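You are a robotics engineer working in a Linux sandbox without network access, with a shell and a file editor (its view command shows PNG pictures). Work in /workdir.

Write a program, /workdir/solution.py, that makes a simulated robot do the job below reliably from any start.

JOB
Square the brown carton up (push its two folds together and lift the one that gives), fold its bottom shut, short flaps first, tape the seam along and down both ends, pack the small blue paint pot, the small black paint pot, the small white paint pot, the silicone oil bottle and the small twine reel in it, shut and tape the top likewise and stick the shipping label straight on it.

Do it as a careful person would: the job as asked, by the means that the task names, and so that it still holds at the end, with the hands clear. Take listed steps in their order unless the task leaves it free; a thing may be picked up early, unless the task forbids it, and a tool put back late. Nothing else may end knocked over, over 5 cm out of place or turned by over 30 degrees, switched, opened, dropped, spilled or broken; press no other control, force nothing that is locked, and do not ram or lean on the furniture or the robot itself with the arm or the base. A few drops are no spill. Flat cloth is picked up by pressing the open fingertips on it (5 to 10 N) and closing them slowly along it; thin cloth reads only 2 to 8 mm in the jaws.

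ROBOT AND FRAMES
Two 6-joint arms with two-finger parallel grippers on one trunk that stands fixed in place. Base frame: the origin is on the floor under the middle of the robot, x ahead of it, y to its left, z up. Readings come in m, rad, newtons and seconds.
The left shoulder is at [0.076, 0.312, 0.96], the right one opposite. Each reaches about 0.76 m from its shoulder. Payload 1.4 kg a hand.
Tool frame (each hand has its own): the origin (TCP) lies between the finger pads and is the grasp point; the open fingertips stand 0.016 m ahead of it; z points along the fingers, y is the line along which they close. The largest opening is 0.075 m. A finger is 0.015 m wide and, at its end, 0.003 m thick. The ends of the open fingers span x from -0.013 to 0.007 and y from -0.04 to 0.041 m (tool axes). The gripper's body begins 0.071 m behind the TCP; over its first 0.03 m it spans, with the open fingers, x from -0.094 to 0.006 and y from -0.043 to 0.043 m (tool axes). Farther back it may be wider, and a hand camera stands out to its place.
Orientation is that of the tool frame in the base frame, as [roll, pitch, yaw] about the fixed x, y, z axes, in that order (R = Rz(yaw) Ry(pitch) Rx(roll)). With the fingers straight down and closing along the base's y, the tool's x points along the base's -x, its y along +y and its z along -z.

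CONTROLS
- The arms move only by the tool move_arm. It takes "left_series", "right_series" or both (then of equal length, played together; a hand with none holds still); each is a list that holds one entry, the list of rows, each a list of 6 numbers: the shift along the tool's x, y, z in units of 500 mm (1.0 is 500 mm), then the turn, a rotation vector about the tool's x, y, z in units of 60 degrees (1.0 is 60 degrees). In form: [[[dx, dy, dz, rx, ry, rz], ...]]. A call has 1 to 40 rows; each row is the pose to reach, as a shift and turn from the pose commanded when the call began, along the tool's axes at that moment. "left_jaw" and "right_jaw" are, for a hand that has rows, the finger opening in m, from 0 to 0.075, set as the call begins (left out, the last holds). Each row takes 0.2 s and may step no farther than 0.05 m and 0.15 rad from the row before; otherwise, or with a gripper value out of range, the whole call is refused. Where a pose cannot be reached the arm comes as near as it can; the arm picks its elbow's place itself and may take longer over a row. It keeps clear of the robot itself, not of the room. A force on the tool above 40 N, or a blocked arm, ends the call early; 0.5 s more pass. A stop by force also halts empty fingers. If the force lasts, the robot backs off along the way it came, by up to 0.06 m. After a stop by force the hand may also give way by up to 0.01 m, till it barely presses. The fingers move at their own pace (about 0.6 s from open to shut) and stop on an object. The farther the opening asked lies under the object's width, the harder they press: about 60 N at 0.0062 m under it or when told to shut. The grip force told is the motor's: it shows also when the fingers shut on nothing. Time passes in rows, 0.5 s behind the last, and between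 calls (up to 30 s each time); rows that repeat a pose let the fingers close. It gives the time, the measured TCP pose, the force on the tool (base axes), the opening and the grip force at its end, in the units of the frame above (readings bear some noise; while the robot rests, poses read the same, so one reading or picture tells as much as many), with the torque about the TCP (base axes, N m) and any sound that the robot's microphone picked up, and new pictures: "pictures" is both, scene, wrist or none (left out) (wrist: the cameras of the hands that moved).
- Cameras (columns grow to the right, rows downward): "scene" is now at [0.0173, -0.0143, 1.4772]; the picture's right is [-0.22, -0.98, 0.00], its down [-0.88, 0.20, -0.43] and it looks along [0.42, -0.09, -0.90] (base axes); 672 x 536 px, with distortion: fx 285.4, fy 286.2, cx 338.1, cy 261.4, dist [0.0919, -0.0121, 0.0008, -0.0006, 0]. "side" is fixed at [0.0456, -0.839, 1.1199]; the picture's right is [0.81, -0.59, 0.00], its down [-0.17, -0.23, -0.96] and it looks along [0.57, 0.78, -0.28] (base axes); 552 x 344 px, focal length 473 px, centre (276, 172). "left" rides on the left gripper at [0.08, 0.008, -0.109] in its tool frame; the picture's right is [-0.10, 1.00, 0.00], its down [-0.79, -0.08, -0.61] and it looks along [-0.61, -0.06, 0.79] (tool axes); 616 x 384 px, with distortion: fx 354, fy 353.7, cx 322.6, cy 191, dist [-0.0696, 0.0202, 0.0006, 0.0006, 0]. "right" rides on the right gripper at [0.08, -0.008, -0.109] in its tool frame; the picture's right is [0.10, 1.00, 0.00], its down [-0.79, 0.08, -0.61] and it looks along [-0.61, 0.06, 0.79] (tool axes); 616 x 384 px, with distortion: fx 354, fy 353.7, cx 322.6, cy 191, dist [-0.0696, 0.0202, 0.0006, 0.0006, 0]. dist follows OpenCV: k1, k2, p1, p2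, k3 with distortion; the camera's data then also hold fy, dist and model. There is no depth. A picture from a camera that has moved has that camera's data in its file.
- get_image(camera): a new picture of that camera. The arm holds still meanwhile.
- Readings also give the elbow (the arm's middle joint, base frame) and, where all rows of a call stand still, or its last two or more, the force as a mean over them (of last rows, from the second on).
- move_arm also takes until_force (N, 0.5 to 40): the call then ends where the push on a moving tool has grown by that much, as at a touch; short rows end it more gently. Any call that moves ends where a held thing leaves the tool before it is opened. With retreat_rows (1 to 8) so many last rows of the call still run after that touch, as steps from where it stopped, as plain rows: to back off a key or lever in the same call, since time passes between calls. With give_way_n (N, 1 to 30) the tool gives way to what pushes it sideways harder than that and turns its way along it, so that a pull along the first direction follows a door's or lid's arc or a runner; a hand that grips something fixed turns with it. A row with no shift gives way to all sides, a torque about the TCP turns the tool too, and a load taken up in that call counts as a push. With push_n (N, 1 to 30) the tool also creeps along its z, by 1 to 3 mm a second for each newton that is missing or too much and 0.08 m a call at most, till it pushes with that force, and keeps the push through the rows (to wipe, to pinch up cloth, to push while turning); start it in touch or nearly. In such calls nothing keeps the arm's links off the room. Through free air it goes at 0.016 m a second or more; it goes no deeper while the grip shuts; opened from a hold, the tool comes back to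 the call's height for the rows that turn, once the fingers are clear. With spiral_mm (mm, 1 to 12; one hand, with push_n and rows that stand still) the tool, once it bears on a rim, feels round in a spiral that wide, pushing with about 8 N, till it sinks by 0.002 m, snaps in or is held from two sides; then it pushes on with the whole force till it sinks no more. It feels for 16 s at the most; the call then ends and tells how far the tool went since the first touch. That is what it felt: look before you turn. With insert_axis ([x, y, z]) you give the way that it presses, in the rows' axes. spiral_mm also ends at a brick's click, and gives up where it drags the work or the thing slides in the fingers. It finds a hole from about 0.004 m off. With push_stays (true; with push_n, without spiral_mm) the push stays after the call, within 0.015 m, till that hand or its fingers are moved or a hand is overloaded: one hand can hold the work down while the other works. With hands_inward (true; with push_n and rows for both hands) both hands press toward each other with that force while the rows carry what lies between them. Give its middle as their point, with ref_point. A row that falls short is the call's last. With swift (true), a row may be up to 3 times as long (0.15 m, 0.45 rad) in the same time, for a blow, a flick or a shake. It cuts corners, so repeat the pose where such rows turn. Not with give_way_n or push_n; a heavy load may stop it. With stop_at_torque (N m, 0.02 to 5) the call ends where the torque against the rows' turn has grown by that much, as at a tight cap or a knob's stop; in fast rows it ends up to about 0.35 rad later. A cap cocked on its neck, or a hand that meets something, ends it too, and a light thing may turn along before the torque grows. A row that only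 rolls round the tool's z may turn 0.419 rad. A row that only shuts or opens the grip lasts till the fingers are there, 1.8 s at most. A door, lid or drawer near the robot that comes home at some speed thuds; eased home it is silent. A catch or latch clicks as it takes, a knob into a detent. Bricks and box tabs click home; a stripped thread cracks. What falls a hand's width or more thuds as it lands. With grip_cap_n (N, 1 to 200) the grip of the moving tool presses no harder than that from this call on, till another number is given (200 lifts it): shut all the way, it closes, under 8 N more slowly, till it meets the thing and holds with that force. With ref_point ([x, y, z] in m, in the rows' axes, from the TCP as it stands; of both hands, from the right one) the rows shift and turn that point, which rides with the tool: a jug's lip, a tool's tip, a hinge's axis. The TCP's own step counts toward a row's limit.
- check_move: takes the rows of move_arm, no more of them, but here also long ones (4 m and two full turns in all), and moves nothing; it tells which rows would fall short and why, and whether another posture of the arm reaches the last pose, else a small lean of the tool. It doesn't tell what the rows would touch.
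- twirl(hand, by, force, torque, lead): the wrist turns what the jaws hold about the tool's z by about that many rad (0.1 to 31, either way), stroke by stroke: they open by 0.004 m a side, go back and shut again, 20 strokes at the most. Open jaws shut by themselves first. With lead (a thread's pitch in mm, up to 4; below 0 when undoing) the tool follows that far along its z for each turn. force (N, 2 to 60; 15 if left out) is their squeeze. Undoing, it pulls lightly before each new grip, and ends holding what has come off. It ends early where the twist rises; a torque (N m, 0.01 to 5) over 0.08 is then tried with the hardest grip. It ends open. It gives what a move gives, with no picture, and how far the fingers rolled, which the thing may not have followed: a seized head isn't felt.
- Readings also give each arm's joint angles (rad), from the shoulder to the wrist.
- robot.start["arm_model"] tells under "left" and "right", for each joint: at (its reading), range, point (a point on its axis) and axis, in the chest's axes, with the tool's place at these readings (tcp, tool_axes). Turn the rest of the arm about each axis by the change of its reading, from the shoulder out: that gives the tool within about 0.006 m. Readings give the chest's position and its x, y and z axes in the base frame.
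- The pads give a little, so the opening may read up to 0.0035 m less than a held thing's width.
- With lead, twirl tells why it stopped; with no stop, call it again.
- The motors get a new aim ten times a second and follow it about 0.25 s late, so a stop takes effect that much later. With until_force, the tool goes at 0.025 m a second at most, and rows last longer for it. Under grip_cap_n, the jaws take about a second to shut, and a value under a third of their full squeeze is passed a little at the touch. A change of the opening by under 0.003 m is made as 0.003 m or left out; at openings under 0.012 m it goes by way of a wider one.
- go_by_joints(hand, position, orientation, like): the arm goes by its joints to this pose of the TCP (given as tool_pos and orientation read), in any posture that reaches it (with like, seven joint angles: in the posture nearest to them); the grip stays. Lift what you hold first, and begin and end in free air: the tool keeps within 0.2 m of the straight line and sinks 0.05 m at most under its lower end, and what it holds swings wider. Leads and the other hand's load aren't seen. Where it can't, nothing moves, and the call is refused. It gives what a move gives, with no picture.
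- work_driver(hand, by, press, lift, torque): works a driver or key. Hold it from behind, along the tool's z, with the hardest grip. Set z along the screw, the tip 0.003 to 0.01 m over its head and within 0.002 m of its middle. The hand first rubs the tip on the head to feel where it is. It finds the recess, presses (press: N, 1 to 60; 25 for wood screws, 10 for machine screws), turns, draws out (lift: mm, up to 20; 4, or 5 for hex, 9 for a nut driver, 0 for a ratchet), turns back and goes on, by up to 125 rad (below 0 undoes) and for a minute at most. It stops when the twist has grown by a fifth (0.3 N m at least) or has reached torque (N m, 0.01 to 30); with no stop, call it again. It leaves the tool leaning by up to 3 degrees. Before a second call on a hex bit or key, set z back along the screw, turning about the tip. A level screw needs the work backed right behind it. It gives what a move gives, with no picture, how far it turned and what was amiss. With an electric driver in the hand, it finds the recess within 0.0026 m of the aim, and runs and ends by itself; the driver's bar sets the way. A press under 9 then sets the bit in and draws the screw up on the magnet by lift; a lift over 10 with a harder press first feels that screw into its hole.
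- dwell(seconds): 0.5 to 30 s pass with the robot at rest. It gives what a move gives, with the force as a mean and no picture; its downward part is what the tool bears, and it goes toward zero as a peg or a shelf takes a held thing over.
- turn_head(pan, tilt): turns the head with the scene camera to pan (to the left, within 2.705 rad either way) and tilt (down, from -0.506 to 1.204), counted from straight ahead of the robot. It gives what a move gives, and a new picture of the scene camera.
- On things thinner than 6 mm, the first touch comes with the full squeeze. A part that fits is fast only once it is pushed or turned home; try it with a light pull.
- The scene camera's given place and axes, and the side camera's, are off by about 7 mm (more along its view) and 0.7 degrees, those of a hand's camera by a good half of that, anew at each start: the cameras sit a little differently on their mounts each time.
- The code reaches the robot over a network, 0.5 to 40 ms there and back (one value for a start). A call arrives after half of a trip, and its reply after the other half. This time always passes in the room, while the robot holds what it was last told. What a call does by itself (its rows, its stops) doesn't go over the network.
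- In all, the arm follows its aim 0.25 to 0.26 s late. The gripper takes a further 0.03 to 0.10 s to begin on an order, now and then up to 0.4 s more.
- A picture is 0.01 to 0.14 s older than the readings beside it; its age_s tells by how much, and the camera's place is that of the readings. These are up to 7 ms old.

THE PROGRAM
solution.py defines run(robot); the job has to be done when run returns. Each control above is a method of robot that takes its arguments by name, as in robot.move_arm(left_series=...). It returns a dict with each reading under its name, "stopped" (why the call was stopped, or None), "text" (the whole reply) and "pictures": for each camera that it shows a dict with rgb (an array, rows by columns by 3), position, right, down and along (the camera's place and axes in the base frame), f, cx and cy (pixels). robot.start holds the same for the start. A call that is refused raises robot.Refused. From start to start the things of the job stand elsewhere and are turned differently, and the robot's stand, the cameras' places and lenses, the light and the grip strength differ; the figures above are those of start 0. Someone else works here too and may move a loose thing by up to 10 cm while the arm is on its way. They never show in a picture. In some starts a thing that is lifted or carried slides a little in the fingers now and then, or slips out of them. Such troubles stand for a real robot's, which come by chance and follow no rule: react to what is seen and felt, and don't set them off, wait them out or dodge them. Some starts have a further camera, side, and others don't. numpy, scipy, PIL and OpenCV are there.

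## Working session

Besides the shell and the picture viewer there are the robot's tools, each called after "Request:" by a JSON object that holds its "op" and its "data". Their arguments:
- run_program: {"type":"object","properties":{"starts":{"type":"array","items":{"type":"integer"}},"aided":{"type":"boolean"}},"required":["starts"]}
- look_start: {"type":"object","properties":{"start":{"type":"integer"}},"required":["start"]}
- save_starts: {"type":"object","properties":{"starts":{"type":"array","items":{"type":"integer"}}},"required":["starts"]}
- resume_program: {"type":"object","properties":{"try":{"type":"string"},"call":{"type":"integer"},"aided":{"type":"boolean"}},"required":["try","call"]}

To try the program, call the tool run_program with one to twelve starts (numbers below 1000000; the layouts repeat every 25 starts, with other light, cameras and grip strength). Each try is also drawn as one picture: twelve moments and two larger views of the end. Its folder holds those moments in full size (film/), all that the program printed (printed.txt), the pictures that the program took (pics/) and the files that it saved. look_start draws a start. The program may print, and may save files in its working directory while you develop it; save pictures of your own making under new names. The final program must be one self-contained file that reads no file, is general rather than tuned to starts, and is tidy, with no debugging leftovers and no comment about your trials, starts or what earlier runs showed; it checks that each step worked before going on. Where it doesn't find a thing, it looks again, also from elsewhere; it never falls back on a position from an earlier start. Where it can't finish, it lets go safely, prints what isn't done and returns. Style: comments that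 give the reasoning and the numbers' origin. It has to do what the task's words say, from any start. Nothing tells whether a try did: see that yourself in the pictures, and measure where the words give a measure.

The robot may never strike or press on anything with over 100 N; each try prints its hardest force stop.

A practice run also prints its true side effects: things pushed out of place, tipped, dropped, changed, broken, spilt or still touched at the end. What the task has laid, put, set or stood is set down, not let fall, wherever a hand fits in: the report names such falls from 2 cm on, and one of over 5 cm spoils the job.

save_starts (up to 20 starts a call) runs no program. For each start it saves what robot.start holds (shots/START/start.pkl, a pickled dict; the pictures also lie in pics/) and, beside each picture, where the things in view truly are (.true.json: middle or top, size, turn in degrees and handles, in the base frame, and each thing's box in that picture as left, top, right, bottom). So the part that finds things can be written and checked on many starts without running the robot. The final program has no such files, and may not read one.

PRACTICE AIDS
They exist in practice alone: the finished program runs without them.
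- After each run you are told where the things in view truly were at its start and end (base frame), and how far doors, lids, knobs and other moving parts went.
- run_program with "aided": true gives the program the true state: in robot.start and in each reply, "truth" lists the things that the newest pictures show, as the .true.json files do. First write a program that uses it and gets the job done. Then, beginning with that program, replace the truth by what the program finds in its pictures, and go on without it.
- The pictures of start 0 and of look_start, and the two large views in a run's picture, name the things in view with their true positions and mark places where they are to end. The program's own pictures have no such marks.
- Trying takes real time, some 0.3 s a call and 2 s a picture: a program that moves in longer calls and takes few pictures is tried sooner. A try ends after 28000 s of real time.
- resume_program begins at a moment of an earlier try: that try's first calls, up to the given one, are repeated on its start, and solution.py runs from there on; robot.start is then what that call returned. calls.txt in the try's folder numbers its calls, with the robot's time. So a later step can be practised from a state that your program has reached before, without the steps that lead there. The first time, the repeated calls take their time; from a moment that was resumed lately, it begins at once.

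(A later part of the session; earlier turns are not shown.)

```bash
cd /workdir && cat src/p5_job.py
```

```text
from p4_bench import *  #dev

# ---------------------------------------------------------------------------------------------
# The job's steps
# ---------------------------------------------------------------------------------------------

FLAT_FOLDS = HALF_LENGTH, -HALF_LENGTH - 2 * HALF_WIDTH  # y of the flat carton's two folds
SPRUNG = 48  # a long flap that has been folded down springs back to this angle


class Roller:
    """Guides the gun's roller in the plane of the seam: y along it, z up from the upper creases.

    Tape sticks only under 3 N or more, and 2 N more slide the carton. The force readings are too
    rough for that, so the joints' springs are set for the force, with their friction allowed for.
    """
    TOP = CARD + ROLLER_RADIUS

    def __init__(self, arm, carton, grip):
        self.arm, self.carton, self.grip, self.part = arm, carton, grip, app(inv(grip), ROLLER)
        self.last, self.friction, self.steering = arm.angles, np.zeros(6), np.zeros(3)

    @staticmethod
    def pose(carton, y, z, lean=0.0):
        """The gun nose down with its roller at y, z."""
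        return touching(carton.point(0, y, z), carton.pose[:3, :3] @ Rx(-lean) @ axes([-1, 0, 0], -UP), ROLLER)

    @property
    def place(self):
        return app(inv(self.carton.pose), app(self.arm.pose, self.part)) - UP * self.carton.rim

    def move(self, y, z, push):
        arm, normal = self.arm, unit(push)
        # The gun leans more as it goes, as the wrist needs.
        pose = self.pose(self.carton, y, z, np.interp(y, [-0.11, -0.05, 0.04], [0, 2, 15])) @ self.grip
        angles = arm.solve(pose)[0]
        self.friction += (abs(angles - self.last) / 0.008).clip(0, 1) * (np.sign(angles - self.last) * FRICTION
                                                                         - self.friction)
        self.last = angles
        self.steering -= 0.4 * normal * (normal @ self.steering)
        force = self.carton.pose[:3, :3] @ (push + self.steering)
        arm.rig.play({arm: [arm.target(pose, force, self.part, self.friction / SERVO)]}, 0.008)
        miss = self.place - [0, y, z]
        print(f'({normal[2]:.0f}', *(self.place * 1000).round().astype(int), end=') ') if VERBOSE else 0  #dev
        if np.abs(miss).max() > 0.045:
            raise Trouble('the roller has lost the carton')
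        self.steering = (self.steering - 80 * (miss - normal * (normal @ miss))).clip(-3, 3)

    def climb(self, z):
        """Set the tape on the right wall at z and roll up it on to the top. Returns y at the wall."""
        inward = np.array([0, 4.0, 0])
        for _ in range(3):
            self.move(self.place[1], z, inward)
        wall = self.place[1]
        if abs(wall + HALF_LENGTH + ROLLER_RADIUS) > 0.025:
            raise Trouble('the roller does not meet the wall')
        while self.place[1] < wall + ROLLER_RADIUS and z < self.TOP + 0.015:
            if z < -0.005:
                wall = (wall + self.place[1]) / 2
            z += 0.01 if z < -0.012 else 0.005
            self.move(wall, z, inward)
        # Over the edge the roller springs ahead; it goes back to press what it has skipped.
        for y in (wall + 0.028, wall + 0.018, wall + 0.018):
            self.move(y, self.TOP, -6 * UP)
        return wall

    def run(self, end):
        start = self.place[1]
        for y in np.linspace(start, end, 2 + int(abs(end - start) / 0.014))[1:]:
            self.move(y, self.place[2], -6 * UP)


class Job(Workplace):
    def __init__(self, robot):
        super().__init__(robot)
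        self.flat_goal = self.home = None

    # ----- Squaring up -----

    def lean_at_fold(self, arm, flat):
        """How a hand best leans (heading, tilt, roll) with its fingertips at its fold, and the merit.

        The hands lean outward by about 45 degrees, so that the walls can rise between them, and
        they should face the folds as squarely as their reach allows.
        """
        if arm is self.left:
            y, best = FLAT_FOLDS[0] + 0.011, (-75, 42)
            leans = itertools.product((-90, -75, -60, -45), (30, 36, 42, 48, 54), (-90, 90))
        else:
            y, best = FLAT_FOLDS[1] - 0.017, (62, 45)
            leans = itertools.product((35, 44, 53, 62, 75), (38, 45), (90, -90))
        return arm.choose(leans, lambda lean: [touching(app(flat, [0, y, z]), flat[:3, :3] @ aim(*lean))
                                               for z in (0, 0.04)], self.clutter('carton'),
                          cost=lambda lean: abs(lean[0] - best[0]) / 600 + abs(lean[1] - best[1]) / 300)

    def make_room(self):
        """Lay the gun out of the way, and choose where the carton is squared and where it stands."""
        self.park()
        self.gun_rest = self.rest_for_gun()
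        self.move_gun(self.gun_rest)

        def merit(flat):
            # Standing the carton up is easiest from x = 0.49, y = -0.18.
            return (sum(self.lean_at_fold(arm, flat)[1] for arm in self.rig.arms)
                    - 0.2 * abs(flat[1, 3] + 0.18) - 0.8 * abs(flat[0, 3] - 0.49) - abs(yaw_of(flat)) / 600)

        self.flat_goal = max((on_table(x, y, yaw) for x in (0.43, 0.46, 0.49) if x > self.edge + 0.08
                              for y in np.arange(-0.36, -0.17, 0.015) for yaw in (-20, -10, 0, 10)), key=merit)
        # Both hands reach all of the carton at y = -0.225. To turn it needs a circle of 0.132 m,
        # and the items' mat goes up to 0.055 m beyond them.
        self.home = on_table(max(0.46, self.edge + 0.1),
                             min(-0.225, *(pose[1, 3] - 0.19 for pose in self.items.values())), 4)
        while self.feeder_box().distance(self.home[:3, 3] + [0.02, 0, 0.03]) < 0.15:
            self.home[1, 3] -= 0.005
        if VERBOSE: print('  rest', self.gun_rest[:2, 3].round(2), round(yaw_of(self.gun_rest)), 'flat', self.flat_goal[:2, 3], round(yaw_of(self.flat_goal)), *[(self.lean_at_fold(a, self.flat_goal)[0], np.round(a.chosen, 3)) for a in self.rig.arms], 'home', self.home[:2, 3].round(3))  #dev

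    def move_gun(self, place):
        self.take_gun(self.plain_grip(self.gun, place))
        self.put_gun(place)
        self.park(self.right)
        self.gun = self.track('tape gun', gun, self.gun, range(-30, 31, 10)).pose
        if apart(self.gun, place) > 0.025 or abs(wrapped(yaw_of(self.gun) - yaw_of(place))) > 8:
            raise Trouble('the gun does not lie where it was put')

    def slide_flat(self):
        """Slide the flat carton to its place under the open fingertips, which hold better than the bench."""
        arm, goal = self.right, self.flat_goal

        def fingers(flat, z):
            return touching(app(flat, [0, -0.08, z]), flat[:3, :3] @ aim(0, 15))

        for _ in range(4):
            self.locate_lying()
            if apart(self.lying, goal) < 0.015 and abs(yaw_of(inv(goal) @ self.lying)) < 5:
                return
            self.approach(self.locate_lying,
                          lambda: arm.travel(fingers(self.lying, 0.05), self.clutter(), jaw=0.075))
            start = self.lying
            arm.lead([fingers(start, 0.025)])
            arm.go(fingers(start, 0.007), push=-8 * UP, step=0.01)
            # The bench's friction takes about half of the push.
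            push = 4 * unit(goal[:3, 3] - start[:3, 3]) - 8 * UP
            arm.go(fingers(blend(start, goal, 0.5), 0.007), fingers(goal, 0.007), push=push, step=0.012)
            arm.lead([fingers(goal, 0.007)], 4, push, step=0.012)
            arm.go(moved(arm.pose, UP * 0.06), step=0.015)
            self.lying = goal
            self.park(arm)
        if apart(self.locate_lying(), goal) > 0.03 or abs(yaw_of(inv(goal) @ self.lying)) > 15:
            raise Trouble('the flat carton does not slide to its place')

    def push_folds(self):
        """Press the two folds together and lift the right one, which gives."""
        left, right = self.rig.arms
        stop, (heading, tilt, roll) = (self.lean_at_fold(arm, self.lying)[0] for arm in self.rig.arms)

        def at_left(out, z):
            return touching(app(self.lying, [0, FLAT_FOLDS[0] + out, z]), self.lying[:3, :3] @ aim(*stop))

        def at_right(out, z, tilt=tilt):
            return touching(app(self.lying, [0, FLAT_FOLDS[1] - out, z]),
                            self.lying[:3, :3] @ aim(heading, tilt, roll))

        def under_wall(angle, along, tilt):
            """The right fingertips that far along the right wall when it has risen by angle."""
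            _, y, z = Rx(-angle) @ [0, -along, 0]
            return at_right(-2 * HALF_WIDTH - y, z + 0.004, tilt)

        def hover():
            left.travel(at_left(0.011, 0.045), self.clutter(), 0, 0.015)
            # The gap between the right fingertips takes the fold's edge.
            right.travel(at_right(0.017, 0.045), self.clutter(), 0.008, 0.015)

        self.approach(self.locate_lying, hover)
        self.rig.lead([(at_left(0.011, z), at_right(0.017, z)) for z in (0.025, 0.008, -0.002)])
        inward = self.lying[:3, 1]
        # The squeeze gives the friction that lifts the fold; as the wall rises it is eased off.
        for squeeze, *place in ((4, 0, 0.15, tilt), (12, 0, 0.15, tilt), (12, 12, 0.15, tilt), (6, 20, 0.15, tilt),
                                (3, 40, 0.147, tilt), (1, 65, 0.14, 40), (1, 90, 0.13, 35), (1, 105, 0.12, 35)):
            lift = inward * squeeze + UP * (1 if place[0] else -2)
            self.rig.play({left: [left.target(at_left(-0.001, 0.004), -inward * squeeze - 3 * UP)],
                           right: [right.target(under_wall(*place), lift)]}, 0.012)
            trace(f'F{squeeze} a{place[0]}', self.lying)  #dev
        left.go(at_left(0.02, 0.05), at_left(0.06, 0.17), step=0.02)
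        self.park(left)
        # The creases spring back by about 50 degrees, so they are opened by that much too far.
        right.go(*[under_wall(angle, 0.11, 35) for angle in (120, 140)], step=0.012)
        trace('over', self.lying)  #dev
        right.go(*[under_wall(angle, 0.11, 40) for angle in (120, 100, 80, 60, 45)], step=0.012)
        right.go(moved(right.pose, [0, -0.03, 0.06]))

    def square_up(self):
        self.slide_flat()
        self.push_folds()
        self.square = 80.0
        self.park()
        self.locate_lying()
        if self.square < 70:
            raise Trouble('the carton is not square')

    def stand_up(self):
        """Pinch the upper bottom flap and tip the carton over its far edge on to its top flaps."""
        arm, hold = self.right, FLAP - 0.022  # from the flap's crease to the pinch

        def pinch(edge, angle, tilt, raised=0.0):
            """For the carton tipped by angle, with the flap raised about its crease."""
            crease = edge @ frame(R=Ry(angle)) @ frame([-WALL - FLAP, 0, 2 * HALF_WIDTH + 0.002], Ry(raised))
            return frame(app(crease, [-hold, 0, 0]), edge[:3, :3] @ aim(0, tilt, 90))

        def far_edge():
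            return self.lying @ frame([WALL / 2 + FLAP, -2 * HALF_WIDTH * np.cos(np.radians(self.square)), 0])

        def way_in(tilt):
            # The lower finger comes down behind the flap's edge and then slips under it.
            pose, back = pinch(far_edge(), 0, tilt), self.lying[:3, :3] @ [-0.04, 0, 0]
            return [moved(pose, back + UP * 0.05), moved(pose, back), pose]

        tilt = arm.choose((70, 62, 54, 46), way_in, opening=0.06, cost=lambda tilt: -tilt / 400)[0]
        if VERBOSE: print('   tilt', tilt, np.round(arm.chosen, 3))  #dev
        self.approach(self.locate_lying, lambda: arm.travel(way_in(tilt)[0], self.clutter(), 0.06, 0.015))
        start, goal = far_edge(), self.home @ frame([-HALF_WIDTH, 0, 0])
        goal[0, 3] = max(goal[0, 3], self.edge + 0.06)
        arm.lead(way_in(tilt), 4)
        # The flap has to line up with the fingers as they shut, or they press the carton flat.
        arm.go(pinch(start, 0, tilt, 78 - tilt), jaw=0.02, step=0.01)
        if not 0.001 < arm.grip(0, FULL_GRIP) < 0.006:
            raise Trouble('the fingers missed the flap')
        # Hanging from the flap, the carton takes an angle of 45 degrees and its far edge trails.
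        for pulled, angle, tilt in ((0.05, 20, min(tilt + 4, 68)), (0.6, 36, 42), (1, 45, 24)):
            arm.go(pinch(blend(start, goal, pulled), angle, tilt, 15))
            trace(f'tip {angle}', goal)  #dev
        # Between loose fingers the edge bears on the bench again, and they steer the carton over it.
        arm.grip(0.02)
        arm.go(*[pinch(goal, angle, 24) for angle in (60, 75, 92)], step=0.02)
        trace('up', goal)  #dev
        arm.grip(0.06)
        arm.go(moved(arm.pose, UP * 0.06), step=0.02)
        trace('out', goal)  #dev
        self.carton = Standing(goal @ frame([HALF_WIDTH, 0, 0]), BOTTOM_UP, self.square)
        self.park()
        self.locate_carton()

    # ----- The flaps -----

    def hover_over(self, arm, pose_of, jaw=0.0):
        """Bring a hand over a pose on the carton."""
        self.approach(self.locate_carton, lambda: arm.travel(moved(pose_of(), UP * 0.035), self.clutter(), jaw, 0.015))

    def crease_flap(self, side):
        """Fold a short flap on down into the carton, so far that it springs back only to shut."""
        arm, carton, k = self.right, self.carton, 1 if side == LEFT else -1

        def pressing(angle):
            lean = np.interp(angle, [56, 110], [35, 0])
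            R = carton.flap(side)[:3, :3] @ Rz(-90 * k) @ Rx(lean * k) @ aim(0, 10)
            return carton.folding(side, angle, R, 0.033 * k, edges=OPEN_EDGE * [1, k, 1])

        self.hover_over(arm, lambda: pressing(-8), 0.075)
        arm.lead([moved(pressing(-8), UP * 0.012)] + [pressing(angle) for angle in range(-8, 57, 8)], 9)
        trace('56', carton.pose)  #dev
        arm.lead([pressing(angle) for angle in range(64, 129, 8)], 12)
        trace('128', carton.pose)  #dev
        # The other finger comes down outside the wall. 16 mm between them make 160 degrees.
        astride = touching(app(carton.flap(side), [-0.008, 0.033 * k, -0.036]), pressing(128)[:3, :3])
        for share in (0.25, 0.5, 0.75, 1):
            arm.lead([blend(pressing(128), astride, share)], 12, jaw=0.075 - 0.05 * share)
        arm.grip(0.016)
        trace(f'pinched {arm.squeeze}', carton.pose)  #dev
        arm.grip(0.04)
        trace(f'loose {arm.squeeze}', carton.pose, False)  #dev
        arm.go(moved(arm.pose, UP * 0.02), jaw=0.06, step=0.01)
        arm.go(moved(arm.pose, UP * 0.12), step=0.02)
        trace('out', carton.pose)  #dev
        carton.flaps[side] = 95

    def fold(self, arm, side, poses, let_go=True):
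        """Take a flap down through poses that lie 8 degrees apart."""
        arm.lead([moved(poses[0], UP * 0.012), *poses[:-5]], 10)
        trace('half', self.carton.pose)  #dev
        arm.lead(poses[-5:], 15)
        trace('down', self.carton.pose)  #dev
        down = arm.pose[2, 3] < poses[-1][2, 3] + 0.022
        if let_go or not down:
            arm.go(poses[-6], moved(poses[-9], UP * 0.06), step=0.02)
        if not down:
            raise Trouble('a flap does not go down')
        self.carton.flaps[side] = SPRUNG if let_go else 90

    def hold_right_flap(self):
        """Over the packed things the right flap cannot be creased, so the right hand holds it shut."""
        carton = self.carton

        def poses():
            # At the end the hand swings round to the right, out of the near flap's way.
            first, last = frame(R=carton.aim(-40, 17, -120)), frame(R=carton.aim(35, 18, -55))
            return ([carton.folding(RIGHT, angle, first[:3, :3], 0.035) for angle in range(-8, 89, 8)]
                    + [touching(app(carton.flap(RIGHT, angle), [0, 0.035, 0.056]), blend(first, last, share)[:3, :3])
                       for angle, share in ((92, 0.5), (96, 1))])

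        self.hover_over(self.right, lambda: poses()[0])
        self.fold(self.right, RIGHT, poses(), let_go=False)

    def fold_near_flap(self):
        left, right, carton = self.left, self.right, self.carton

        def poses():
            return [carton.folding(NEAR, angle, carton.aim(-80, 52, -90), -0.045) for angle in (*range(-8, 89, 8), 92, 92)]

        if carton.flaps[RIGHT] > 60:
            self.park(right)
            self.hover_over(left, lambda: poses()[0])
            self.fold(left, NEAR, poses())
        else:
            self.hold_right_flap()
            self.locate_carton(True, free=[left])
            left.travel(moved(poses()[0], UP * 0.035), self.clutter(), 0, 0.015)
            self.fold(left, NEAR, poses())
            right.go(moved(right.pose, [0, -0.02, 0.12]))
        self.park(left)

    def fold_far_flap(self):
        arm, carton = self.right, self.carton

        def poses():
            # As the flap comes down, the hand rights itself to stay clear of the near flap.
            return ([carton.folding(FAR, angle, carton.aim(-10, 38, -90), 0) for angle in range(-16, 57, 8)]
                    + [carton.folding(FAR, angle, carton.aim(-10, 66 - angle / 2, -90), 0, 0.05)
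                       for angle in (64, 72, 80, 88, 92, 92)])

        self.hover_over(arm, lambda: poses()[0])
        self.fold(arm, FAR, poses())

    def fold_flaps(self):
        """Fold those flaps that stand open, the short ones first."""
        carton = self.carton
        steps = [(LEFT, lambda: self.crease_flap(LEFT)), (RIGHT, lambda: self.crease_flap(RIGHT)),
                 (NEAR, self.fold_near_flap), (FAR, self.fold_far_flap)]
        for side, step in steps:
            if carton.flaps[side] < 30 and (side != RIGHT or carton.rim == BOTTOM_UP):
                self.place_carton(self.home, 0.035)
                step()
                self.park()
                self.locate_carton()
                if carton.flaps[side] < 30:
                    raise Trouble('a flap still stands open')

    def hold_flaps(self):
        """Each left fingertip takes one long flap down, near the left end, and keeps 8 N on it."""
        arm, carton, reach = self.left, self.carton, 0.054

        def pressing(angle):
            return touching(carton.point(0, 0.075, 0.002 + reach * np.cos(np.radians(angle))), carton.aim(-68, 37), HEEL)

        def opening(angle):
            return min(0.075, 2 * (HALF_WIDTH - reach * np.sin(np.radians(angle))) - 0.003)

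        angles = [angle for angle in (45, 55, 65, 75, 85, 91) if angle > carton.flaps[NEAR] - 10]
        self.hover_over(arm, lambda: pressing(angles[0]), opening(angles[0]))
        arm.lead([moved(pressing(angles[0]), UP * 0.015)], part=HEEL)
        for angle in angles:
            arm.lead([pressing(angle)], 14, part=HEEL, jaw=opening(angle))
        arm.go(arm.pose, push=-8 * UP, part=HEEL, step=0.01)
        trace('held', carton.pose)  #dev
        if app(arm.pose, HEEL)[2] > carton.point(0, 0, 0.018)[2]:
            raise Trouble('the long flaps do not go down')
        carton.flaps = SHUT.copy()
        self.locate_carton(True, free=[self.right])
        if carton.flaps.min() < 30:
            raise Trouble('a flap still stands open')

    # ----- Taping -----

    def tape_half(self):
        """Lay a strip from 56 mm down the right wall, over the edge, to 40 mm past the middle.

        The gun cannot be brought down the left wall, so the carton is turned round for the other half.
        """
        left, right, carton = self.left, self.right, self.carton
        self.fold_flaps()
        self.place_carton(self.home, 0.025)
        self.hold_flaps()
        self.take_gun(WORKING_GRIP, free=[right])
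        right.travel(Roller.pose(carton, -0.16, 0.01) @ self.grip, self.clutter())
        right.lead([Roller.pose(carton, -0.16, 0.01) @ self.grip] * 2, 12)
        self.see_gun_in_hand()
        right.lead([Roller.pose(carton, -0.135, z) @ self.grip for z in (-0.025, -0.056, -0.056)], 12)
        self.rig.heard, roller = '', Roller(right, carton, self.grip)
        wall = roller.climb(-0.056)
        trace('corner', carton.pose)  #dev
        roller.run(wall + 0.06)
        # By now the tape holds the flaps, and the gun needs the left hand's place.
        left.go(left.pose, moved(left.pose, carton.pose[:3, :3] @ [0, 0.07, 0.02]), step=0.02)
        self.park(left)
        roller.run(0.04)
        trace('laid', carton.pose)  #dev
        # Lifting the gun draws the tape across the blade.
        right.go(*[Roller.pose(carton, 0.04, z, 15) @ self.grip for z in (0.045, 0.14)], step=0.015)
        if VERBOSE: print('   heard', self.rig.heard.count('rip'), self.rig.heard.count('snap'))  #dev
        self.put_gun(self.gun_rest)
        self.park()
        self.locate_carton()

    # ----- Turning the shut carton -----

    def wring(self, goal, by):
        """Squeeze two facing walls, bring the carton to the goal's place and turn it clockwise.

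        The squeeze runs from the left hand to the right one. They reach from where it points ahead
        to where it points to the right, so one stroke turns the carton by about a quarter.
        """
        left, right, carton = self.left, self.right, self.carton

        def hands(place, heading, out=0.0, up=0.0):
            half = (HALF_WIDTH, HALF_LENGTH)[quarters % 2]
            M = frame(place + UP * (carton.rim - 0.03 + up), Rz(heading))
            # The fingertips stand 8 mm to either side, so that the squeeze helps the turn.
            aside = 0.008 * np.clip(by / 30, -1, 1)
            near, far = app(M, [[-half - 0.004 - out, 0.015 + aside, 0], [half + 0.006 + out, 0.015 - aside, 0.01]])
            # Upright, the right hand can follow a quarter turn; leaning, it stays clear of open flaps.
            return (touching(near, aim(np.interp(heading, [-100, 30], [-68, -50]), 52, 90)),
                    touching(far, aim(heading, 0), HEEL) if by > 45 else touching(far, aim(50, 45, 90)))

        def start():
            return carton.pose[:3, 3], yaw_of(carton.pose @ frame(R=Rz(-90 * quarters)))

        def hover():
            right.travel(hands(*start(), 0.028, 0.05)[1], self.clutter(), 0, 0.015)
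            left.travel(hands(*start(), 0.035)[0], self.clutter(), 0, 0.015)

        quarters = round((yaw_of(carton.pose) - by / 2 + 45) / 90)
        self.approach(self.locate_carton, hover)
        (place, heading), end = start(), goal[:3, 3]
        self.rig.lead([hands(place, heading, out) for out in (0.028, 0.015)])
        # First along the squeeze, which cannot slip; the carton turns a tenth less than the hands.
        line = Rz(heading)[:, 0]
        halfway = place + line * (line @ (end - place))
        way = [(place, heading)] + [(halfway + (end - halfway) * share, heading - 1.1 * by * share)
                                    for share in np.linspace(0, 1, 2 + int(abs(by) / 10))]
        targets = {left: [], right: []}
        for place, heading in way:
            for arm, pose, part in zip(self.rig.arms, hands(place, heading), (TIP, HEEL)):
                targets[arm].append(arm.target(pose, -5 * arm.side * Rz(heading)[:, 0], part))
        self.rig.play(targets, 0.013)
        trace('wrung', goal)  #dev
        carton.pose = frame(end, Rz(-by) @ carton.pose[:3, :3])
        away = [hands(end, heading, out, up) for out, up in ((0, 0), (0.025, 0), (0.03, 0.06))]
        self.rig.play({arm: [arm.target(pair[k]) for pair in away] for k, arm in enumerate(self.rig.arms)}, 0.02)

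    def place_carton(self, goal, near_enough=0.022):
        for strokes in itertools.count():
            self.locate_carton()
            by = (yaw_of(self.carton.pose) - yaw_of(goal) + 45) % 360 - 45
            # The same tolerance holds for the middle and for what the turn does 0.15 m from it.
            if max(apart(self.carton.pose, goal), 0.15 * np.radians(abs(by))) < near_enough:
                return
            if strokes == 5:
                raise Trouble('the carton does not get to its place')
            # Across the robot's view the carton is longer, and the left hand needs room before it.
            self.wring(moved(goal, [0.015 * (by > 110), 0, 0]), by if by < 110 else 93)
            self.park()

    def turn_round(self):
        self.place_carton(self.home @ frame(R=Rz(180)))
        self.carton.pose = self.carton.pose @ frame(R=Rz(180))

    def turn_over(self):
        """Lift the carton between the fingertips, below its heavy end, and let it swing round on them."""
        carton = self.carton
        self.place_carton(self.home)
        # x and z of the fingertips, and the share of their own turn that the hands have made.
        way = ((-0.025, 0.1, 0), (-0.025, 0.135, 0.1), (-0.025, 0.175, 0.3), (-0.055, 0.175, 0.7),
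               (-0.065, 0.14, 0.85), (-0.025, 0.125, 0.95), (0.015, 0.075, 1))

        def poses(arm, R, out=0.0):
            turn = 70 if arm is self.right else 50
            return [touching(app(carton.pose, [x, -arm.side * (HALF_LENGTH + 0.004 + out), z]),
                             carton.pose[:3, :3] @ Ry(turn * share) @ R) for x, z, share in way]

        def lean(arm, headings, roll):
            # At these headings the hands and their cameras stay out of the carton's swing.
            return arm.choose([Ry(pitch) @ aim(heading, 90, roll) for heading in headings for pitch in (12, 18, 6, 24)],
                              lambda R: poses(arm, R) + poses(arm, R, 0.035)[:1], [BENCH, *self.clutter('carton')])[0]

        leans = {self.left: lean(self.left, [-45], -30), self.right: lean(self.right, [40, 36, 32], 90)}
        print('   flip', np.round(self.left.chosen, 3), np.round(self.right.chosen, 3))  #dev

        def hover():
            for arm in self.rig.arms:
                arm.travel(poses(arm, leans[arm], 0.035)[0], self.clutter(), 0)

        self.approach(self.locate_carton, hover)
        self.rig.lead([[poses(arm, leans[arm], out)[0] for arm in self.rig.arms] for out in (0.035, 0.015)])
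        # 7 N of squeeze hold the carton's 1.2 N and still let it turn.
        targets = {arm: [arm.target(pose, 7 * arm.side * carton.pose[:3, 1] + 0.6 * UP)
                         for pose in poses(arm, leans[arm])] for arm in self.rig.arms}
        for k in range(len(way)):
            self.rig.play({arm: [targets[arm][k]] for arm in self.rig.arms}, 0.013)
            trace(f'flip {k}', carton.pose)  #dev
        self.rig.play({arm: [arm.target(moved(poses(arm, leans[arm], out)[-1], UP * up))
                             for out, up in ((0, 0), (0.035, 0), (0.035, 0.03))] for arm in self.rig.arms}, 0.015)
        self.carton = Standing(carton.pose @ frame([-0.01, 0, 0]), UPRIGHT, 90.0)
        self.park()
        self.locate_carton()

    def steps(self):
        def shut(end):
            return [(f'fold the {end} flaps', self.fold_flaps),
                    (f'tape the first half of the {end} seam', self.tape_half),
                    (f'turn the carton round for the rest of the {end} seam', self.turn_round),
                    (f'tape the second half of the {end} seam', self.tape_half)]

        return [('find the things', self.survey), ('make room', self.make_room),
                ('square the carton up', self.square_up), ('stand it up', self.stand_up),
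                *shut('bottom'), ('turn the carton over', self.turn_over)]
```

```bash
cd /workdir && cat src/p2_picture.py src/p3_things.py
```

```text
from p1_arm import *  #dev

# ---------------------------------------------------------------------------------------------
# Pictures
#
# A thing is modelled as a list of parts, each the corners of a convex solid and a colour; later
# parts cover earlier ones, and a part whose colour is None may look anyhow.
# It is found by sliding its drawing over the picture, and measured by
# fitting the drawing's outlines to the colour edges.
# ---------------------------------------------------------------------------------------------

# Colours are told by (log red/green, log green/blue, log brightness), less the bench's values in
# the same camera. That takes out the camera's colour cast and the light; shade only changes the last.
CARD_TINT = np.array([0.09, 0.115])


def ramp(value, none, full):
    return ((value - none) / (full - none)).clip(0, 1).astype(np.float32)


def card_share(rg, gb, light):
    brown = (rg * CARD_TINT[0] + gb * CARD_TINT[1]) / (CARD_TINT @ CARD_TINT)
    aside = (rg * CARD_TINT[1] - gb * CARD_TINT[0]) / (CARD_TINT @ CARD_TINT)
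    return ramp(brown, 0.19, 0.81) * ramp(np.abs(aside) / (0.25 + 0.2 * np.abs(brown)), 2, 1)


def band(value, low, high, soft):
    return ramp(value, low - soft, low) * ramp(value, high + soft, high)


# Typical tones: red (0.9, 0), tape (0.3, 0.55), yellow (0.1, 1.1), blue (-0.4, -0.9), white and
# black (-0.1, -0.2), the mat (-0.22, -0.3). Each ramp lies halfway to the colours next to it.
COLOURS = {
    'card': card_share,
    'bench': lambda rg, gb, light: band(rg, -0.025, 0.05, 0.03) * band(gb, -0.04, 0.07, 0.04),
    'buff': lambda rg, gb, light: band(rg, -0.03, 0.15, 0.15) * band(gb, 0.03, 0.2, 0.2),
    'red': lambda rg, gb, light: ramp(rg, 0.3, 0.65) * ramp(gb, 0.45, 0.2),
    'tape': lambda rg, gb, light: band(rg, 0.18, 0.45, 0.12) * ramp(gb, 0.17, 0.4),
    'yellow': lambda rg, gb, light: ramp(rg, 0.45, 0.3) * ramp(gb, 0.2, 0.7),
    'blue': lambda rg, gb, light: ramp(gb, -0.4, -0.68),
    'white': lambda rg, gb, light: (band(rg, -0.14, -0.03, 0.07) * ramp(gb, -0.05, -0.13)
                                    * ramp(light, -0.55, 0.0)),
    'black': lambda rg, gb, light: (band(rg, -0.17, 0.0, 0.08) * band(gb, -0.35, -0.08, 0.15)
                                    * ramp(light, -0.6, -1.1)),
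}


class Picture:
    """A picture without distortion, with its camera's pose and what is hidden in it."""

    def __init__(self, shot):
        self.focal = np.array([shot['f'], shot.get('fy', shot['f'])])
        self.centre = np.array([shot['cx'], shot['cy']])
        self.told = self.pose = frame(shot['position'], axes(shot['along'], shot['right']))
        rgb = np.asarray(shot['rgb'], np.uint8)
        self.shape = rows, columns = rgb.shape[:2]
        lens = np.r_[np.c_[np.diag(self.focal), self.centre], [UP]]
        u, v = cv2.initUndistortRectifyMap(lens, np.array(shot.get('dist', [0] * 5), float), None, lens,
                                           (columns, rows), cv2.CV_32FC1)
        rgb = cv2.remap(rgb, u, v, cv2.INTER_CUBIC, borderMode=cv2.BORDER_REPLICATE)
        self.rgb = rgb  #dev
        self.hidden = (u < 2) | (v < 2) | (u > columns - 3) | (v > rows - 3)
        self.hidden[[0, -1]] = self.hidden[:, [0, -1]] = True
        logs = np.log(cv2.GaussianBlur(rgb.astype(np.float32), (0, 0), 0.6) + 4)
        self.tones = np.dstack([logs[..., :2] - logs[..., 1:], logs.mean(2)])
        self.bench, self.layers = ZERO, {}

    def layer(self, colour):
        """For each pixel how much of it has this colour, from 0 to 1."""
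        if colour not in self.layers:
            self.layers[colour] = COLOURS[colour](*np.moveaxis(self.tones - self.bench, 2, 0))
        return self.layers[colour]

    def project(self, points, pose=None):
        seen = app(inv(self.pose if pose is None else pose), points)
        return self.centre + self.focal * seen[..., :2] / seen[..., 2:].clip(0.01)

    @staticmethod
    def at(image, pixels):
        """The image's values at these (column, row) places, interpolated."""
        return map_coordinates(image, [pixels[..., 1], pixels[..., 0]], float, order=1, mode='nearest')

    def draw(self, solids):
        """For each pixel the number of the last solid that covers it, counted from 1."""
        canvas = np.zeros(self.shape, np.uint8)
        for number, points in enumerate(solids, 1):
            hull = cv2.convexHull((self.project(points).clip(-4000, 4000) * 16).astype(np.int32))
            cv2.fillConvexPoly(canvas, hull, number, shift=4)
        return canvas

    def masks(self, parts):
        """For each colour the pixels in which the parts show it, and the pixels that tell nothing."""
        canvas = self.draw([points for points, _ in parts])
        colours = ['background'] + [colour for _, colour in parts]
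        masks = {colour: np.array([c == colour for c in colours])[canvas] for colour in colours[1:]}
        return masks, masks.pop(None, np.zeros(self.shape, bool))

    def hide(self, solids):
        self.hidden |= self.draw(solids) > 0

    def tones_at(self, points):
        """The tones at those of the points that are in view and well lit."""
        pixels = self.project(points)
        pixels = pixels[self.at(self.hidden, pixels) == 0].round().astype(int)
        tones = self.tones[pixels[:, 1], pixels[:, 0]]
        return tones[tones[:, 2] > 4.3]

    def best_shift(self, parts, shifts):
        """Of these shifts of the parts, the one that covers most of their colours, and its score.

        A rim round the parts counts against them where their colours go on beyond the outline.
        """
        masks, unknown = self.masks(parts)
        masks = {colour: mask.astype(np.uint8) for colour, mask in masks.items() if mask.any()}
        if not masks:
            return shifts[0], 0.0
        rims = {colour: (cv2.dilate(mask, np.ones((11, 11))) - mask) * ~unknown for colour, mask in masks.items()}
        x, y, width, height = cv2.boundingRect(sum(masks.values()) + sum(rims.values()))
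        middle = np.concatenate([points for points, _ in parts]).mean(0)
        places = self.project(middle + shifts) - self.project(middle) + [x + width // 2, y + height // 2]
        scores = np.zeros(len(shifts))
        for colour, mask in masks.items():
            kernel = (mask / mask.sum() - 0.7 * rims[colour] / (rims[colour].sum() + 1))[y:y + height, x:x + width]
            seen = np.where(self.hidden, np.float32(0.25), self.layer(colour))
            scores += self.at(cv2.filter2D(seen, -1, kernel, borderType=cv2.BORDER_CONSTANT), places)
        return shifts[scores.argmax()], scores.max() / len(masks)

    def edges(self, parts, reach):
        """Pairs points on the parts' outlines with the colour edges within reach (m) of them.

        Returns the points as weights on the parts' corners, the outline's normals, the edges'
        pixels, and how many points were in view.
        """
        corners = np.concatenate([points for points, _ in parts])
        pixels, (masks, unknown) = self.project(corners), self.masks(parts)
        hidden = self.hidden | unknown
        scale = self.focal[0] / np.linalg.norm(corners.mean(0) - self.pose[:3, 3])
        reach = int(np.clip(reach * scale, 3, 50))
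        width = max(2, reach // 4)
        offsets = np.arange(-reach - width, reach + width + 1)
        found, in_view, first = [(np.zeros((0, len(corners))), np.zeros((0, 2)), np.zeros((0, 2)))], 0, 0
        drawn = {colour: cv2.GaussianBlur(mask.astype(np.float32), (0, 0), 1) for colour, mask in masks.items()}
        for points, colour in parts:
            hull = cv2.convexHull(pixels[first:first + len(points)].astype(np.float32), returnPoints=False)
            begin, end = first + hull[:, 0], first + np.roll(hull[:, 0], -1)
            first += len(points)
            if colour is None:
                continue
            # One point to about 6 mm of outline.
            counts = np.ceil(np.linalg.norm(corners[end] - corners[begin], axis=1) / 0.006).astype(int)
            along = np.concatenate([(np.arange(n) + 0.5) / n for n in counts])[:, None]
            begin, end = np.repeat(begin, counts), np.repeat(end, counts)
            weights = np.eye(len(corners))[begin] * (1 - along) + np.eye(len(corners))[end] * along
            spots, normals = self.project(weights @ corners), (pixels[end] - pixels[begin])[:, ::-1] * [1, -1]
            normals /= np.linalg.norm(normals, axis=1, keepdims=True) + 1e-9
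            inside, on, outside = (self.at(drawn[colour], spots + k * normals) for k in (-2, 0, 2))
            free = (inside - outside > 0.6) & (on < 0.85) & (self.at(hidden, spots + 3 * normals) == 0)
            free &= self.at(hidden, spots - 2 * normals) == 0
            if not free.any():
                continue
            weights, spots, normals = weights[free], spots[free], normals[free]
            in_view += len(spots)
            lines = spots[:, None] + normals[:, None] * offsets[:, None]
            step = np.array([[1.0] * width + [0.0] + [-1.0] * width]) / width
            drop = cv2.filter2D(self.at(self.layer(colour), lines), -1, step)
            drop *= cv2.filter2D(self.at(self.hidden, lines), -1, np.ones_like(step)) < 0.5
            # Of two edges the nearer one is preferred; a parabola gives the place between pixels.
            drop = (drop * (1 - 0.3 * (offsets / reach) ** 2))[:, width:-width]
            peak = drop.argmax(1).clip(1, 2 * reach - 1)
            before, top, after = (drop[np.arange(len(peak)), peak + k] for k in (-1, 0, 1))
            good = (top > 0.4) & (np.minimum(before, after) > 0) & (np.maximum(before, after) <= top)
            shift = peak - reach + 0.5 * (before - after) / np.minimum(before - 2 * top + after, -1e-6)
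            found.append((weights[good], normals[good], (spots + normals * shift[:, None])[good]))
        return [np.concatenate(column) for column in zip(*found)] + [in_view]


def fit(pictures, model, spread, reaches, cameras=None):
    """Fits model(x), a list of parts, to the pictures, with x held near 0 by its spread.

    With cameras(x) the pictures' poses are fitted too. Returns x, its standard deviations, and
    the share of the visible outline that has an edge within 2 pixels.
    """
    spread = np.asarray(spread, float)
    x = np.zeros(len(spread))

    def poses(x):
        return cameras(x) if cameras else [picture.pose for picture in pictures]

    def errors(x):
        corners = np.concatenate([points for points, _ in model(x)])
        return np.concatenate([((picture.project(weights @ corners, pose) - pixels) * normals).sum(1)
                               for picture, pose, (weights, normals, pixels, _)
                               in zip(pictures, poses(x), edges)])

    for reach in reaches:
        edges = [picture.edges(model(x), reach) for picture in pictures]
        # Errors beyond about a fifth of the reach (500 pixels to the metre) count less and less.
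        tolerance = max(100 * reach, 0.8)
        for _ in range(3):
            error = errors(x)
            slopes = np.array([(errors(x + d) - error) * 1e3 for d in np.diag(spread * 1e-3)]).T
            weighted = slopes.T * 0.25 / tolerance ** 2 / (1 + (error / tolerance) ** 2) ** 2
            doubt = np.linalg.inv(weighted @ slopes + np.eye(len(x)))
            x = x - spread * (doubt @ (weighted @ error + x / spread))
        for picture, pose in zip(pictures, poses(x)):
            picture.pose = pose
    in_view = sum(found[3] for found in edges)
    return x, spread * np.sqrt(np.diag(doubt)), (np.abs(errors(x)) < 2).sum() / max(in_view, 8)


def bench_tones(pictures, on_card=None):
    """The bench's tones in one camera's pictures.

    They lie a known step from the carton's, which are read at the points on_card. Without such
    points they are the commonest tones that have that brown beside them.
    """
    places = np.mgrid[0.38:0.7:0.006, -0.7:0.4:0.006].reshape(2, -1).T
    tones = np.concatenate([picture.tones_at(np.c_[places, np.full(len(places), TABLE)]) for picture in pictures])
    if on_card is None:
        bins = np.arange(-0.15, 0.6, 0.005)
        count = cv2.GaussianBlur(np.histogram2d(tones[:, 0], tones[:, 1], [bins, bins])[0], (0, 0), 2.5)
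        i, j = (CARD_TINT / 0.005).round().astype(int)
        both = count[:-i, :-j] + np.minimum(count[i:, j:], 2 * count[:-i, :-j])
        tint = bins[list(np.unravel_index(both.argmax(), both.shape))] + 0.0025
    else:
        tint = np.median(np.concatenate([picture.tones_at(on_card) for picture in pictures]), axis=0)[:2] - CARD_TINT
    near = np.linalg.norm(tones[:, :2] - tint, axis=1) < 0.04
    return np.median(tones[near], axis=0) if near.any() else ZERO
from p2_picture import *  #dev

# ---------------------------------------------------------------------------------------------
# The things of the job, by their measured sizes
# ---------------------------------------------------------------------------------------------

RING = np.c_[np.cos(np.arange(16) * np.pi / 8), np.sin(np.arange(16) * np.pi / 8), np.zeros(16)]


def drum(radius, low, high, middle=ZERO):
    return np.r_[RING * radius + UP * low, RING * radius + UP * high] + middle


def cuboid(xs, ys, zs):
    return np.array(list(itertools.product(xs, ys, zs)))


def rigid(parts):
    """The model of a rigid thing: its parts at a given pose."""
    return lambda M: [(app(M, points), colour) for points, colour in parts]


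# The carton, between the mid-planes of its walls. Its frame has y along the seam and z toward the
# end that is up; its sides are named as the robot sees them while it stands.
HALF_WIDTH, HALF_LENGTH, WALL, FLAP, CARD = 0.0775, 0.105, 0.101, 0.078, 0.0035
NEAR, LEFT, FAR, RIGHT = range(4)
OPEN, SHUT = np.zeros(4), np.full(4, 90.0)


def carton_wall(side, square):
    """A frame in the middle of a wall, x outward; square is the angle between the walls."""
    across = Rz(square - 90) @ [HALF_WIDTH, 0, 0]
    middle = (-across, [0, HALF_LENGTH, 0], across, [0, -HALF_LENGTH, 0])[side]
    return frame(middle, Rz(180 - 90 * side + side % 2 * (square - 90)))


def carton_plates(middle, square, upper=OPEN, lower=OPEN):
    """For each side its wall, its upper flap and its lower flap."""
    plates = []
    for side in range(4):
        wall, width = middle @ carton_wall(side, square), 2 * (HALF_LENGTH, HALF_WIDTH)[side % 2]
        plates.append(Box(wall, [CARD, width, WALL]))
        for end, angle in ((1, upper[side]), (-1, lower[side])):
            # The short flaps are hinged one card's thickness deeper, so that they lie underneath.
            crease = frame(UP * end * (WALL / 2 - CARD * (side % 2)), Ry(-end * angle))
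            plates.append(Box(wall @ crease @ frame(UP * end * FLAP / 2), [CARD, width - 0.005, FLAP]))
    return plates


def lying_plates(M, square):
    """The carton on its long wall, whose middle is at M; y points along that wall to the left fold."""
    across = Rz(square - 90) @ [HALF_WIDTH, 0, 0]
    return carton_plates(M @ frame(UP * CARD / 2, Ry(-90)) @ frame(across), square)


def card(plates):
    return [(plate.corners(), 'card') for plate in plates]


def flat_carton(M):
    return card(lying_plates(M, 2))


# The tape gun lies on its side. Its frame is in the middle of the handle, x toward the head.
GUN_HEIGHT, GUN_WEIGHT, GUN_MIDDLE = 0.029, 3.7, np.array([0.115, 0.012, 0])
ROLL, ROLLER, ROLLER_RADIUS = np.array([0.13, 0.027, 0]), np.array([0.234, -0.032, 0]), 0.012
GUN_BALLS = np.array([(-0.04, 0, 0, 0.025), (0, 0, 0, 0.025), (0.04, 0, 0, 0.025), (*ROLL, 0.058),
                      (0.17, 0, 0, 0.035), (0.225, -0.025, 0, 0.032)])
gun = rigid([(cuboid((-0.055, 0.07), (-0.009, 0.009), (-0.0145, 0.0145)), 'red'),
             (np.r_[drum(0.012, -0.026, 0.026, ROLLER), drum(0.012, -0.026, 0.026, [0.18, 0, 0])], None),
             (drum(0.053, -0.0245, 0.0245, ROLL), 'tape'), (drum(0.0355, 0.023, 0.024, ROLL), 'red')])

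# The label lies on its feeder. Their frame is in the label's middle, x away from its free end.
LABEL_HEIGHT, LABEL = 0.075, cuboid((-0.057, 0.057), (-0.038, 0.038), (0, 0.0001))
FEEDER = cuboid((-0.028, 0.084), (-0.06, 0.06), (-LABEL_HEIGHT, -0.001))
label = rigid([(LABEL, 'white')])
feeder = rigid([(FEEDER, 'black'), (LABEL, 'white')])


class Item:
    """A thing to be packed. Its frame is under its foot; held is its width at the top."""

    def __init__(self, name, height, width, held, parts):
        self.name, self.height, self.width, self.held, self.model = name, height, width, held, rigid(parts)


def paint_pot(colour):
    # The paper label on the lower half may face any way.
    return Item(f'{colour} paint pot', 0.06, 0.044, 0.037, [
        (drum(0.022, 0, 0.032), None), (drum(0.0215, 0.032, 0.038), colour), (drum(0.0187, 0.047, 0.0595), colour)])


MAT = 0.006
ITEMS = [paint_pot('blue'), paint_pot('black'), paint_pot('white'),
         Item('twine reel', 0.052, 0.044, 0.043,
              [(drum(0.0195, 0.003, 0.05), 'red'), (drum(0.022, 0.05, 0.052), 'buff')]),
         Item('oil bottle', 0.074, 0.032, 0.018,
              [(drum(0.016, 0, 0.04), None), (np.r_[drum(0.0155, 0.04, 0.05), drum(0.008, 0.05, 0.06)], 'yellow'),
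               (drum(0.0092, 0.062, 0.074), 'white')])]


# ---------------------------------------------------------------------------------------------
# Looking
# ---------------------------------------------------------------------------------------------

class Sighting:
    """Where a thing was seen, its further measures, and how far to trust that."""

    def __init__(self, pictures, pose, shape, doubt, share, score):
        self.pictures, self.pose, self.shape = pictures, pose, shape
        self.doubt, self.share, self.score = doubt, share, score

    @property
    def sure(self):
        """Most of the outline is there, the colours fill it, and its place is known to 4 mm."""
        return self.share > 0.55 and self.score > 0.35 and self.doubt[:2].max() < 0.004


def measure(pictures, model, guess, shape=(), slack=()):
    """Fits model(pose, *shape) near a guess: the pose shifts and turns on the bench."""
    def placed(x):
        return frame(guess[:3, 3] + [x[0], x[1], 0], Rz(x[2]) @ guess[:3, :3])

    def parts(x):
        return model(placed(x), *(shape + x[3:]))

    x, doubt, share = fit(pictures, parts, [0.01, 0.01, 8, *slack], (0.016, 0.01, 0.006, 0.004))
    score = max(picture.best_shift(parts(x), ZERO[None])[1] for picture in pictures)
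    return Sighting(pictures, placed(x), shape + x[3:], doubt, share, score)


def search(picture, model, middle, reach, turns=(0,), shape=(), slack=()):
    """The best sighting within reach (along x, y) of a pose, at about one of these turns from it."""
    # A thing looks much the same within 8 cm, so one drawing serves a tile of twice that.
    tiles = [np.linspace(-r, r, 2 * int(np.ceil(r / 0.08)) + 1) for r in reach]
    shifts = np.array(list(itertools.product(*[np.arange(0, 2 * (t[1] - t[0]), 0.003) - (t[1] - t[0])
                                               for t in tiles], [0])))
    found = []
    for x, y, by in itertools.product(tiles[0][1::2], tiles[1][1::2], turns):
        seed = frame(middle[:3, 3] + [x, y, 0], Rz(by) @ middle[:3, :3])
        shift, score = picture.best_shift(model(seed, *shape), shifts)
        found.append((score, moved(seed, shift)))
    found.sort(key=lambda pair: -pair[0])
    return max((measure([picture], model, pose, shape, slack) for _, pose in found[:3]),
               key=lambda seen: seen.score + 0.5 * seen.share)


def bench_edge(picture):
    """The x at which the bench begins; its edge runs along y."""
    xs, ys = np.arange(0.14, 0.5, 0.003), np.arange(-0.72, 0.3, 0.01)
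    pixels = picture.project(cuboid(xs, ys, [TABLE]))
    seen = (picture.at(picture.hidden, pixels) == 0).reshape(len(xs), -1)
    wood = picture.at(picture.layer('bench'), pixels).reshape(len(xs), -1)
    rise = (wood[4:] - wood[:-4]) * seen[4:] * seen[:-4]
    return xs[2 + np.convolve(rise.sum(1), np.ones(3), 'same').argmax()]


# Pan and tilt from which the head sees the whole bench, and two others to look again from.
HEAD, OTHER_HEADS = (-0.35, 1.0), ((0.15, 0.95), (-0.8, 1.0))
BALL = np.r_[RING, RING[:, [2, 0, 1]], RING[:, [1, 2, 0]]]


class Eye:
    """The cameras. Its pictures come with corrected poses and with the arms marked as hidden."""

    def __init__(self, rig):
        self.rig, self.head, self.bench = rig, None, {}
        self.errors = {name: np.zeros(6) for name in ('scene', 'left', 'right')}
        self.mounts = {arm.name: inv(arm.reading) @ Picture(rig.robot.start['pictures'][arm.name]).told
                       for arm in rig.arms}

    def hand_cameras(self, arm, angles):
        return arm.posture(angles).tools @ self.mounts[arm.name] @ twist(self.errors[arm.name])

    def take(self, camera):
        picture = Picture(self.rig.call('get_image', camera=camera)['pictures'][camera])
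        picture.pose = picture.told @ twist(self.errors[camera])
        for arm in self.rig.arms:
            if arm.name == camera:
                picture.pose = self.hand_cameras(arm, arm.angles)[0]
                # The hand is dark, so the dark pixels near its drawing are taken for it too.
                hand = [finger_points(arm.opening, 1), finger_points(arm.opening, -1),
                        HAND_BODY[HAND_BODY[:, 2] > -0.09]]
                drawn = picture.draw([app(arm.pose, part) for part in hand])
                dark = (cv2.dilate(drawn, np.ones((31, 31))) > 0) & (picture.tones[..., 2] < 4.45)
                picture.hidden |= cv2.dilate(drawn | dark, np.ones((7, 7))) > 0
        for arm in self.rig.arms:
            if arm.name != camera:
                balls = arm.balls(loaded=False)
                balls = balls[app(inv(picture.pose), balls[:, :3])[:, 2] > balls[:, 3] + 0.02]
                picture.hide([ball[:3] + (ball[3] + 0.005) * BALL for ball in balls])
        picture.bench = self.bench[camera] if camera in self.bench else bench_tones([picture])
        return picture

    def scene(self, head=HEAD):
        if head != self.head:
            self.rig.call('turn_head', pan=head[0], tilt=head[1])
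            self.head = head
        return self.take('scene')

    def viewpoints(self, arm, points, boxes, count=7):
        """Postures, as unlike as can be, from which the hand's camera sees most of the points."""
        # The ranges keep the hand over the bench and the joints off their stops.
        Q = np.random.default_rng(0).uniform([-1.3, -0.4, 0.6, -1.4, 0.3, -1.9],
                                             [1.5, 1.2, 2.6, 1.4, 2.8, 1.9], (200000, 6))
        cameras = self.hand_cameras(arm, Q)
        seen = (points - cameras[:, None, :3, 3]) @ cameras[:, :3, :3]
        u, v = np.moveaxis(seen[..., :2] / seen[..., 2:].clip(0.01), 2, 0)
        # The shut fingers fill a wedge at the bottom of the picture.
        share = ((abs(u) < 0.8) & (v > -0.48) & (v < np.minimum(0.35, abs(u) - 0.1))).mean(1)
        # From 33 degrees up, the camera looks over the things that stand beside the points.
        away = np.linalg.norm(seen.mean(1), axis=1)
        good = (share > 0.8) & (away < 0.58) & (cameras[:, 2, 3] - TABLE > 0.55 * away)
        Q = Q[good][arm.room(Q[good], boxes) > 0.04]
        self.candidates = len(Q)  #dev
        if len(Q) < count:
            raise Trouble(f'the {arm.name} camera cannot be brought over the carton')
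        chosen = [Q[np.linalg.norm(Q - Q.mean(0), axis=1).argmax()]]
        while len(chosen) < count:
            chosen.append(Q[cdist(Q, chosen).min(1).argmax()])
        return sorted(chosen, key=lambda q: q[0])

    def calibrate(self, flat, scenes, views):
        """Finds the joints' and cameras' errors from pictures of the flat carton, whose size is known.

        views holds (arm, angles, picture). Returns where the carton lies.
        """
        names = list(self.errors)
        for name in names:
            own = scenes if name == 'scene' else [picture for arm, _, picture in views if arm.name == name]
            self.bench[name] = bench_tones(own, app(flat, np.r_[RING * 0.03, RING * 0.06] + [0, -HALF_WIDTH, 0]))
            for picture in own:
                picture.bench, picture.layers = self.bench[name], {}

        def cameras(x):
            self.errors = dict(zip(names, x[3:21].reshape(3, 6)))
            self.rig.left.zero, self.rig.right.zero = x[21:].reshape(2, 6)
            return ([picture.told @ twist(self.errors['scene']) for picture in scenes]
                    + [self.hand_cameras(arm, angles)[0] for arm, angles, _ in views])

        def placed(x):
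            return flat @ frame([x[0], x[1], 0], Rz(x[2]))

        # The cameras' errors are as the robot's description gives them; its 2 to 6 degrees at the
        # hand are shared among the joints, most at the wrist.
        spread = np.r_[0.02, 0.02, 2, 0.007, 0.007, 0.012, [0.012] * 3, 2 * ([0.003] * 3 + [0.006] * 3),
                       2 * [0.02, 0.02, 0.02, 0.035, 0.045, 0.05]]
        x, _, share = fit(scenes + [picture for _, _, picture in views], lambda x: flat_carton(placed(x)),
                          spread, (0.06, 0.04, 0.025, 0.015, 0.008, 0.004), cameras)
        print('  calibration', round(share, 2), (x[3:6] * 1000).round(), np.degrees(x[21:]).round(1))  #dev
        if share < 0.6:
            self.bench = {}
            cameras(0 * x)
            raise Trouble('the pictures of the flat carton do not agree')
        return placed(x)
```

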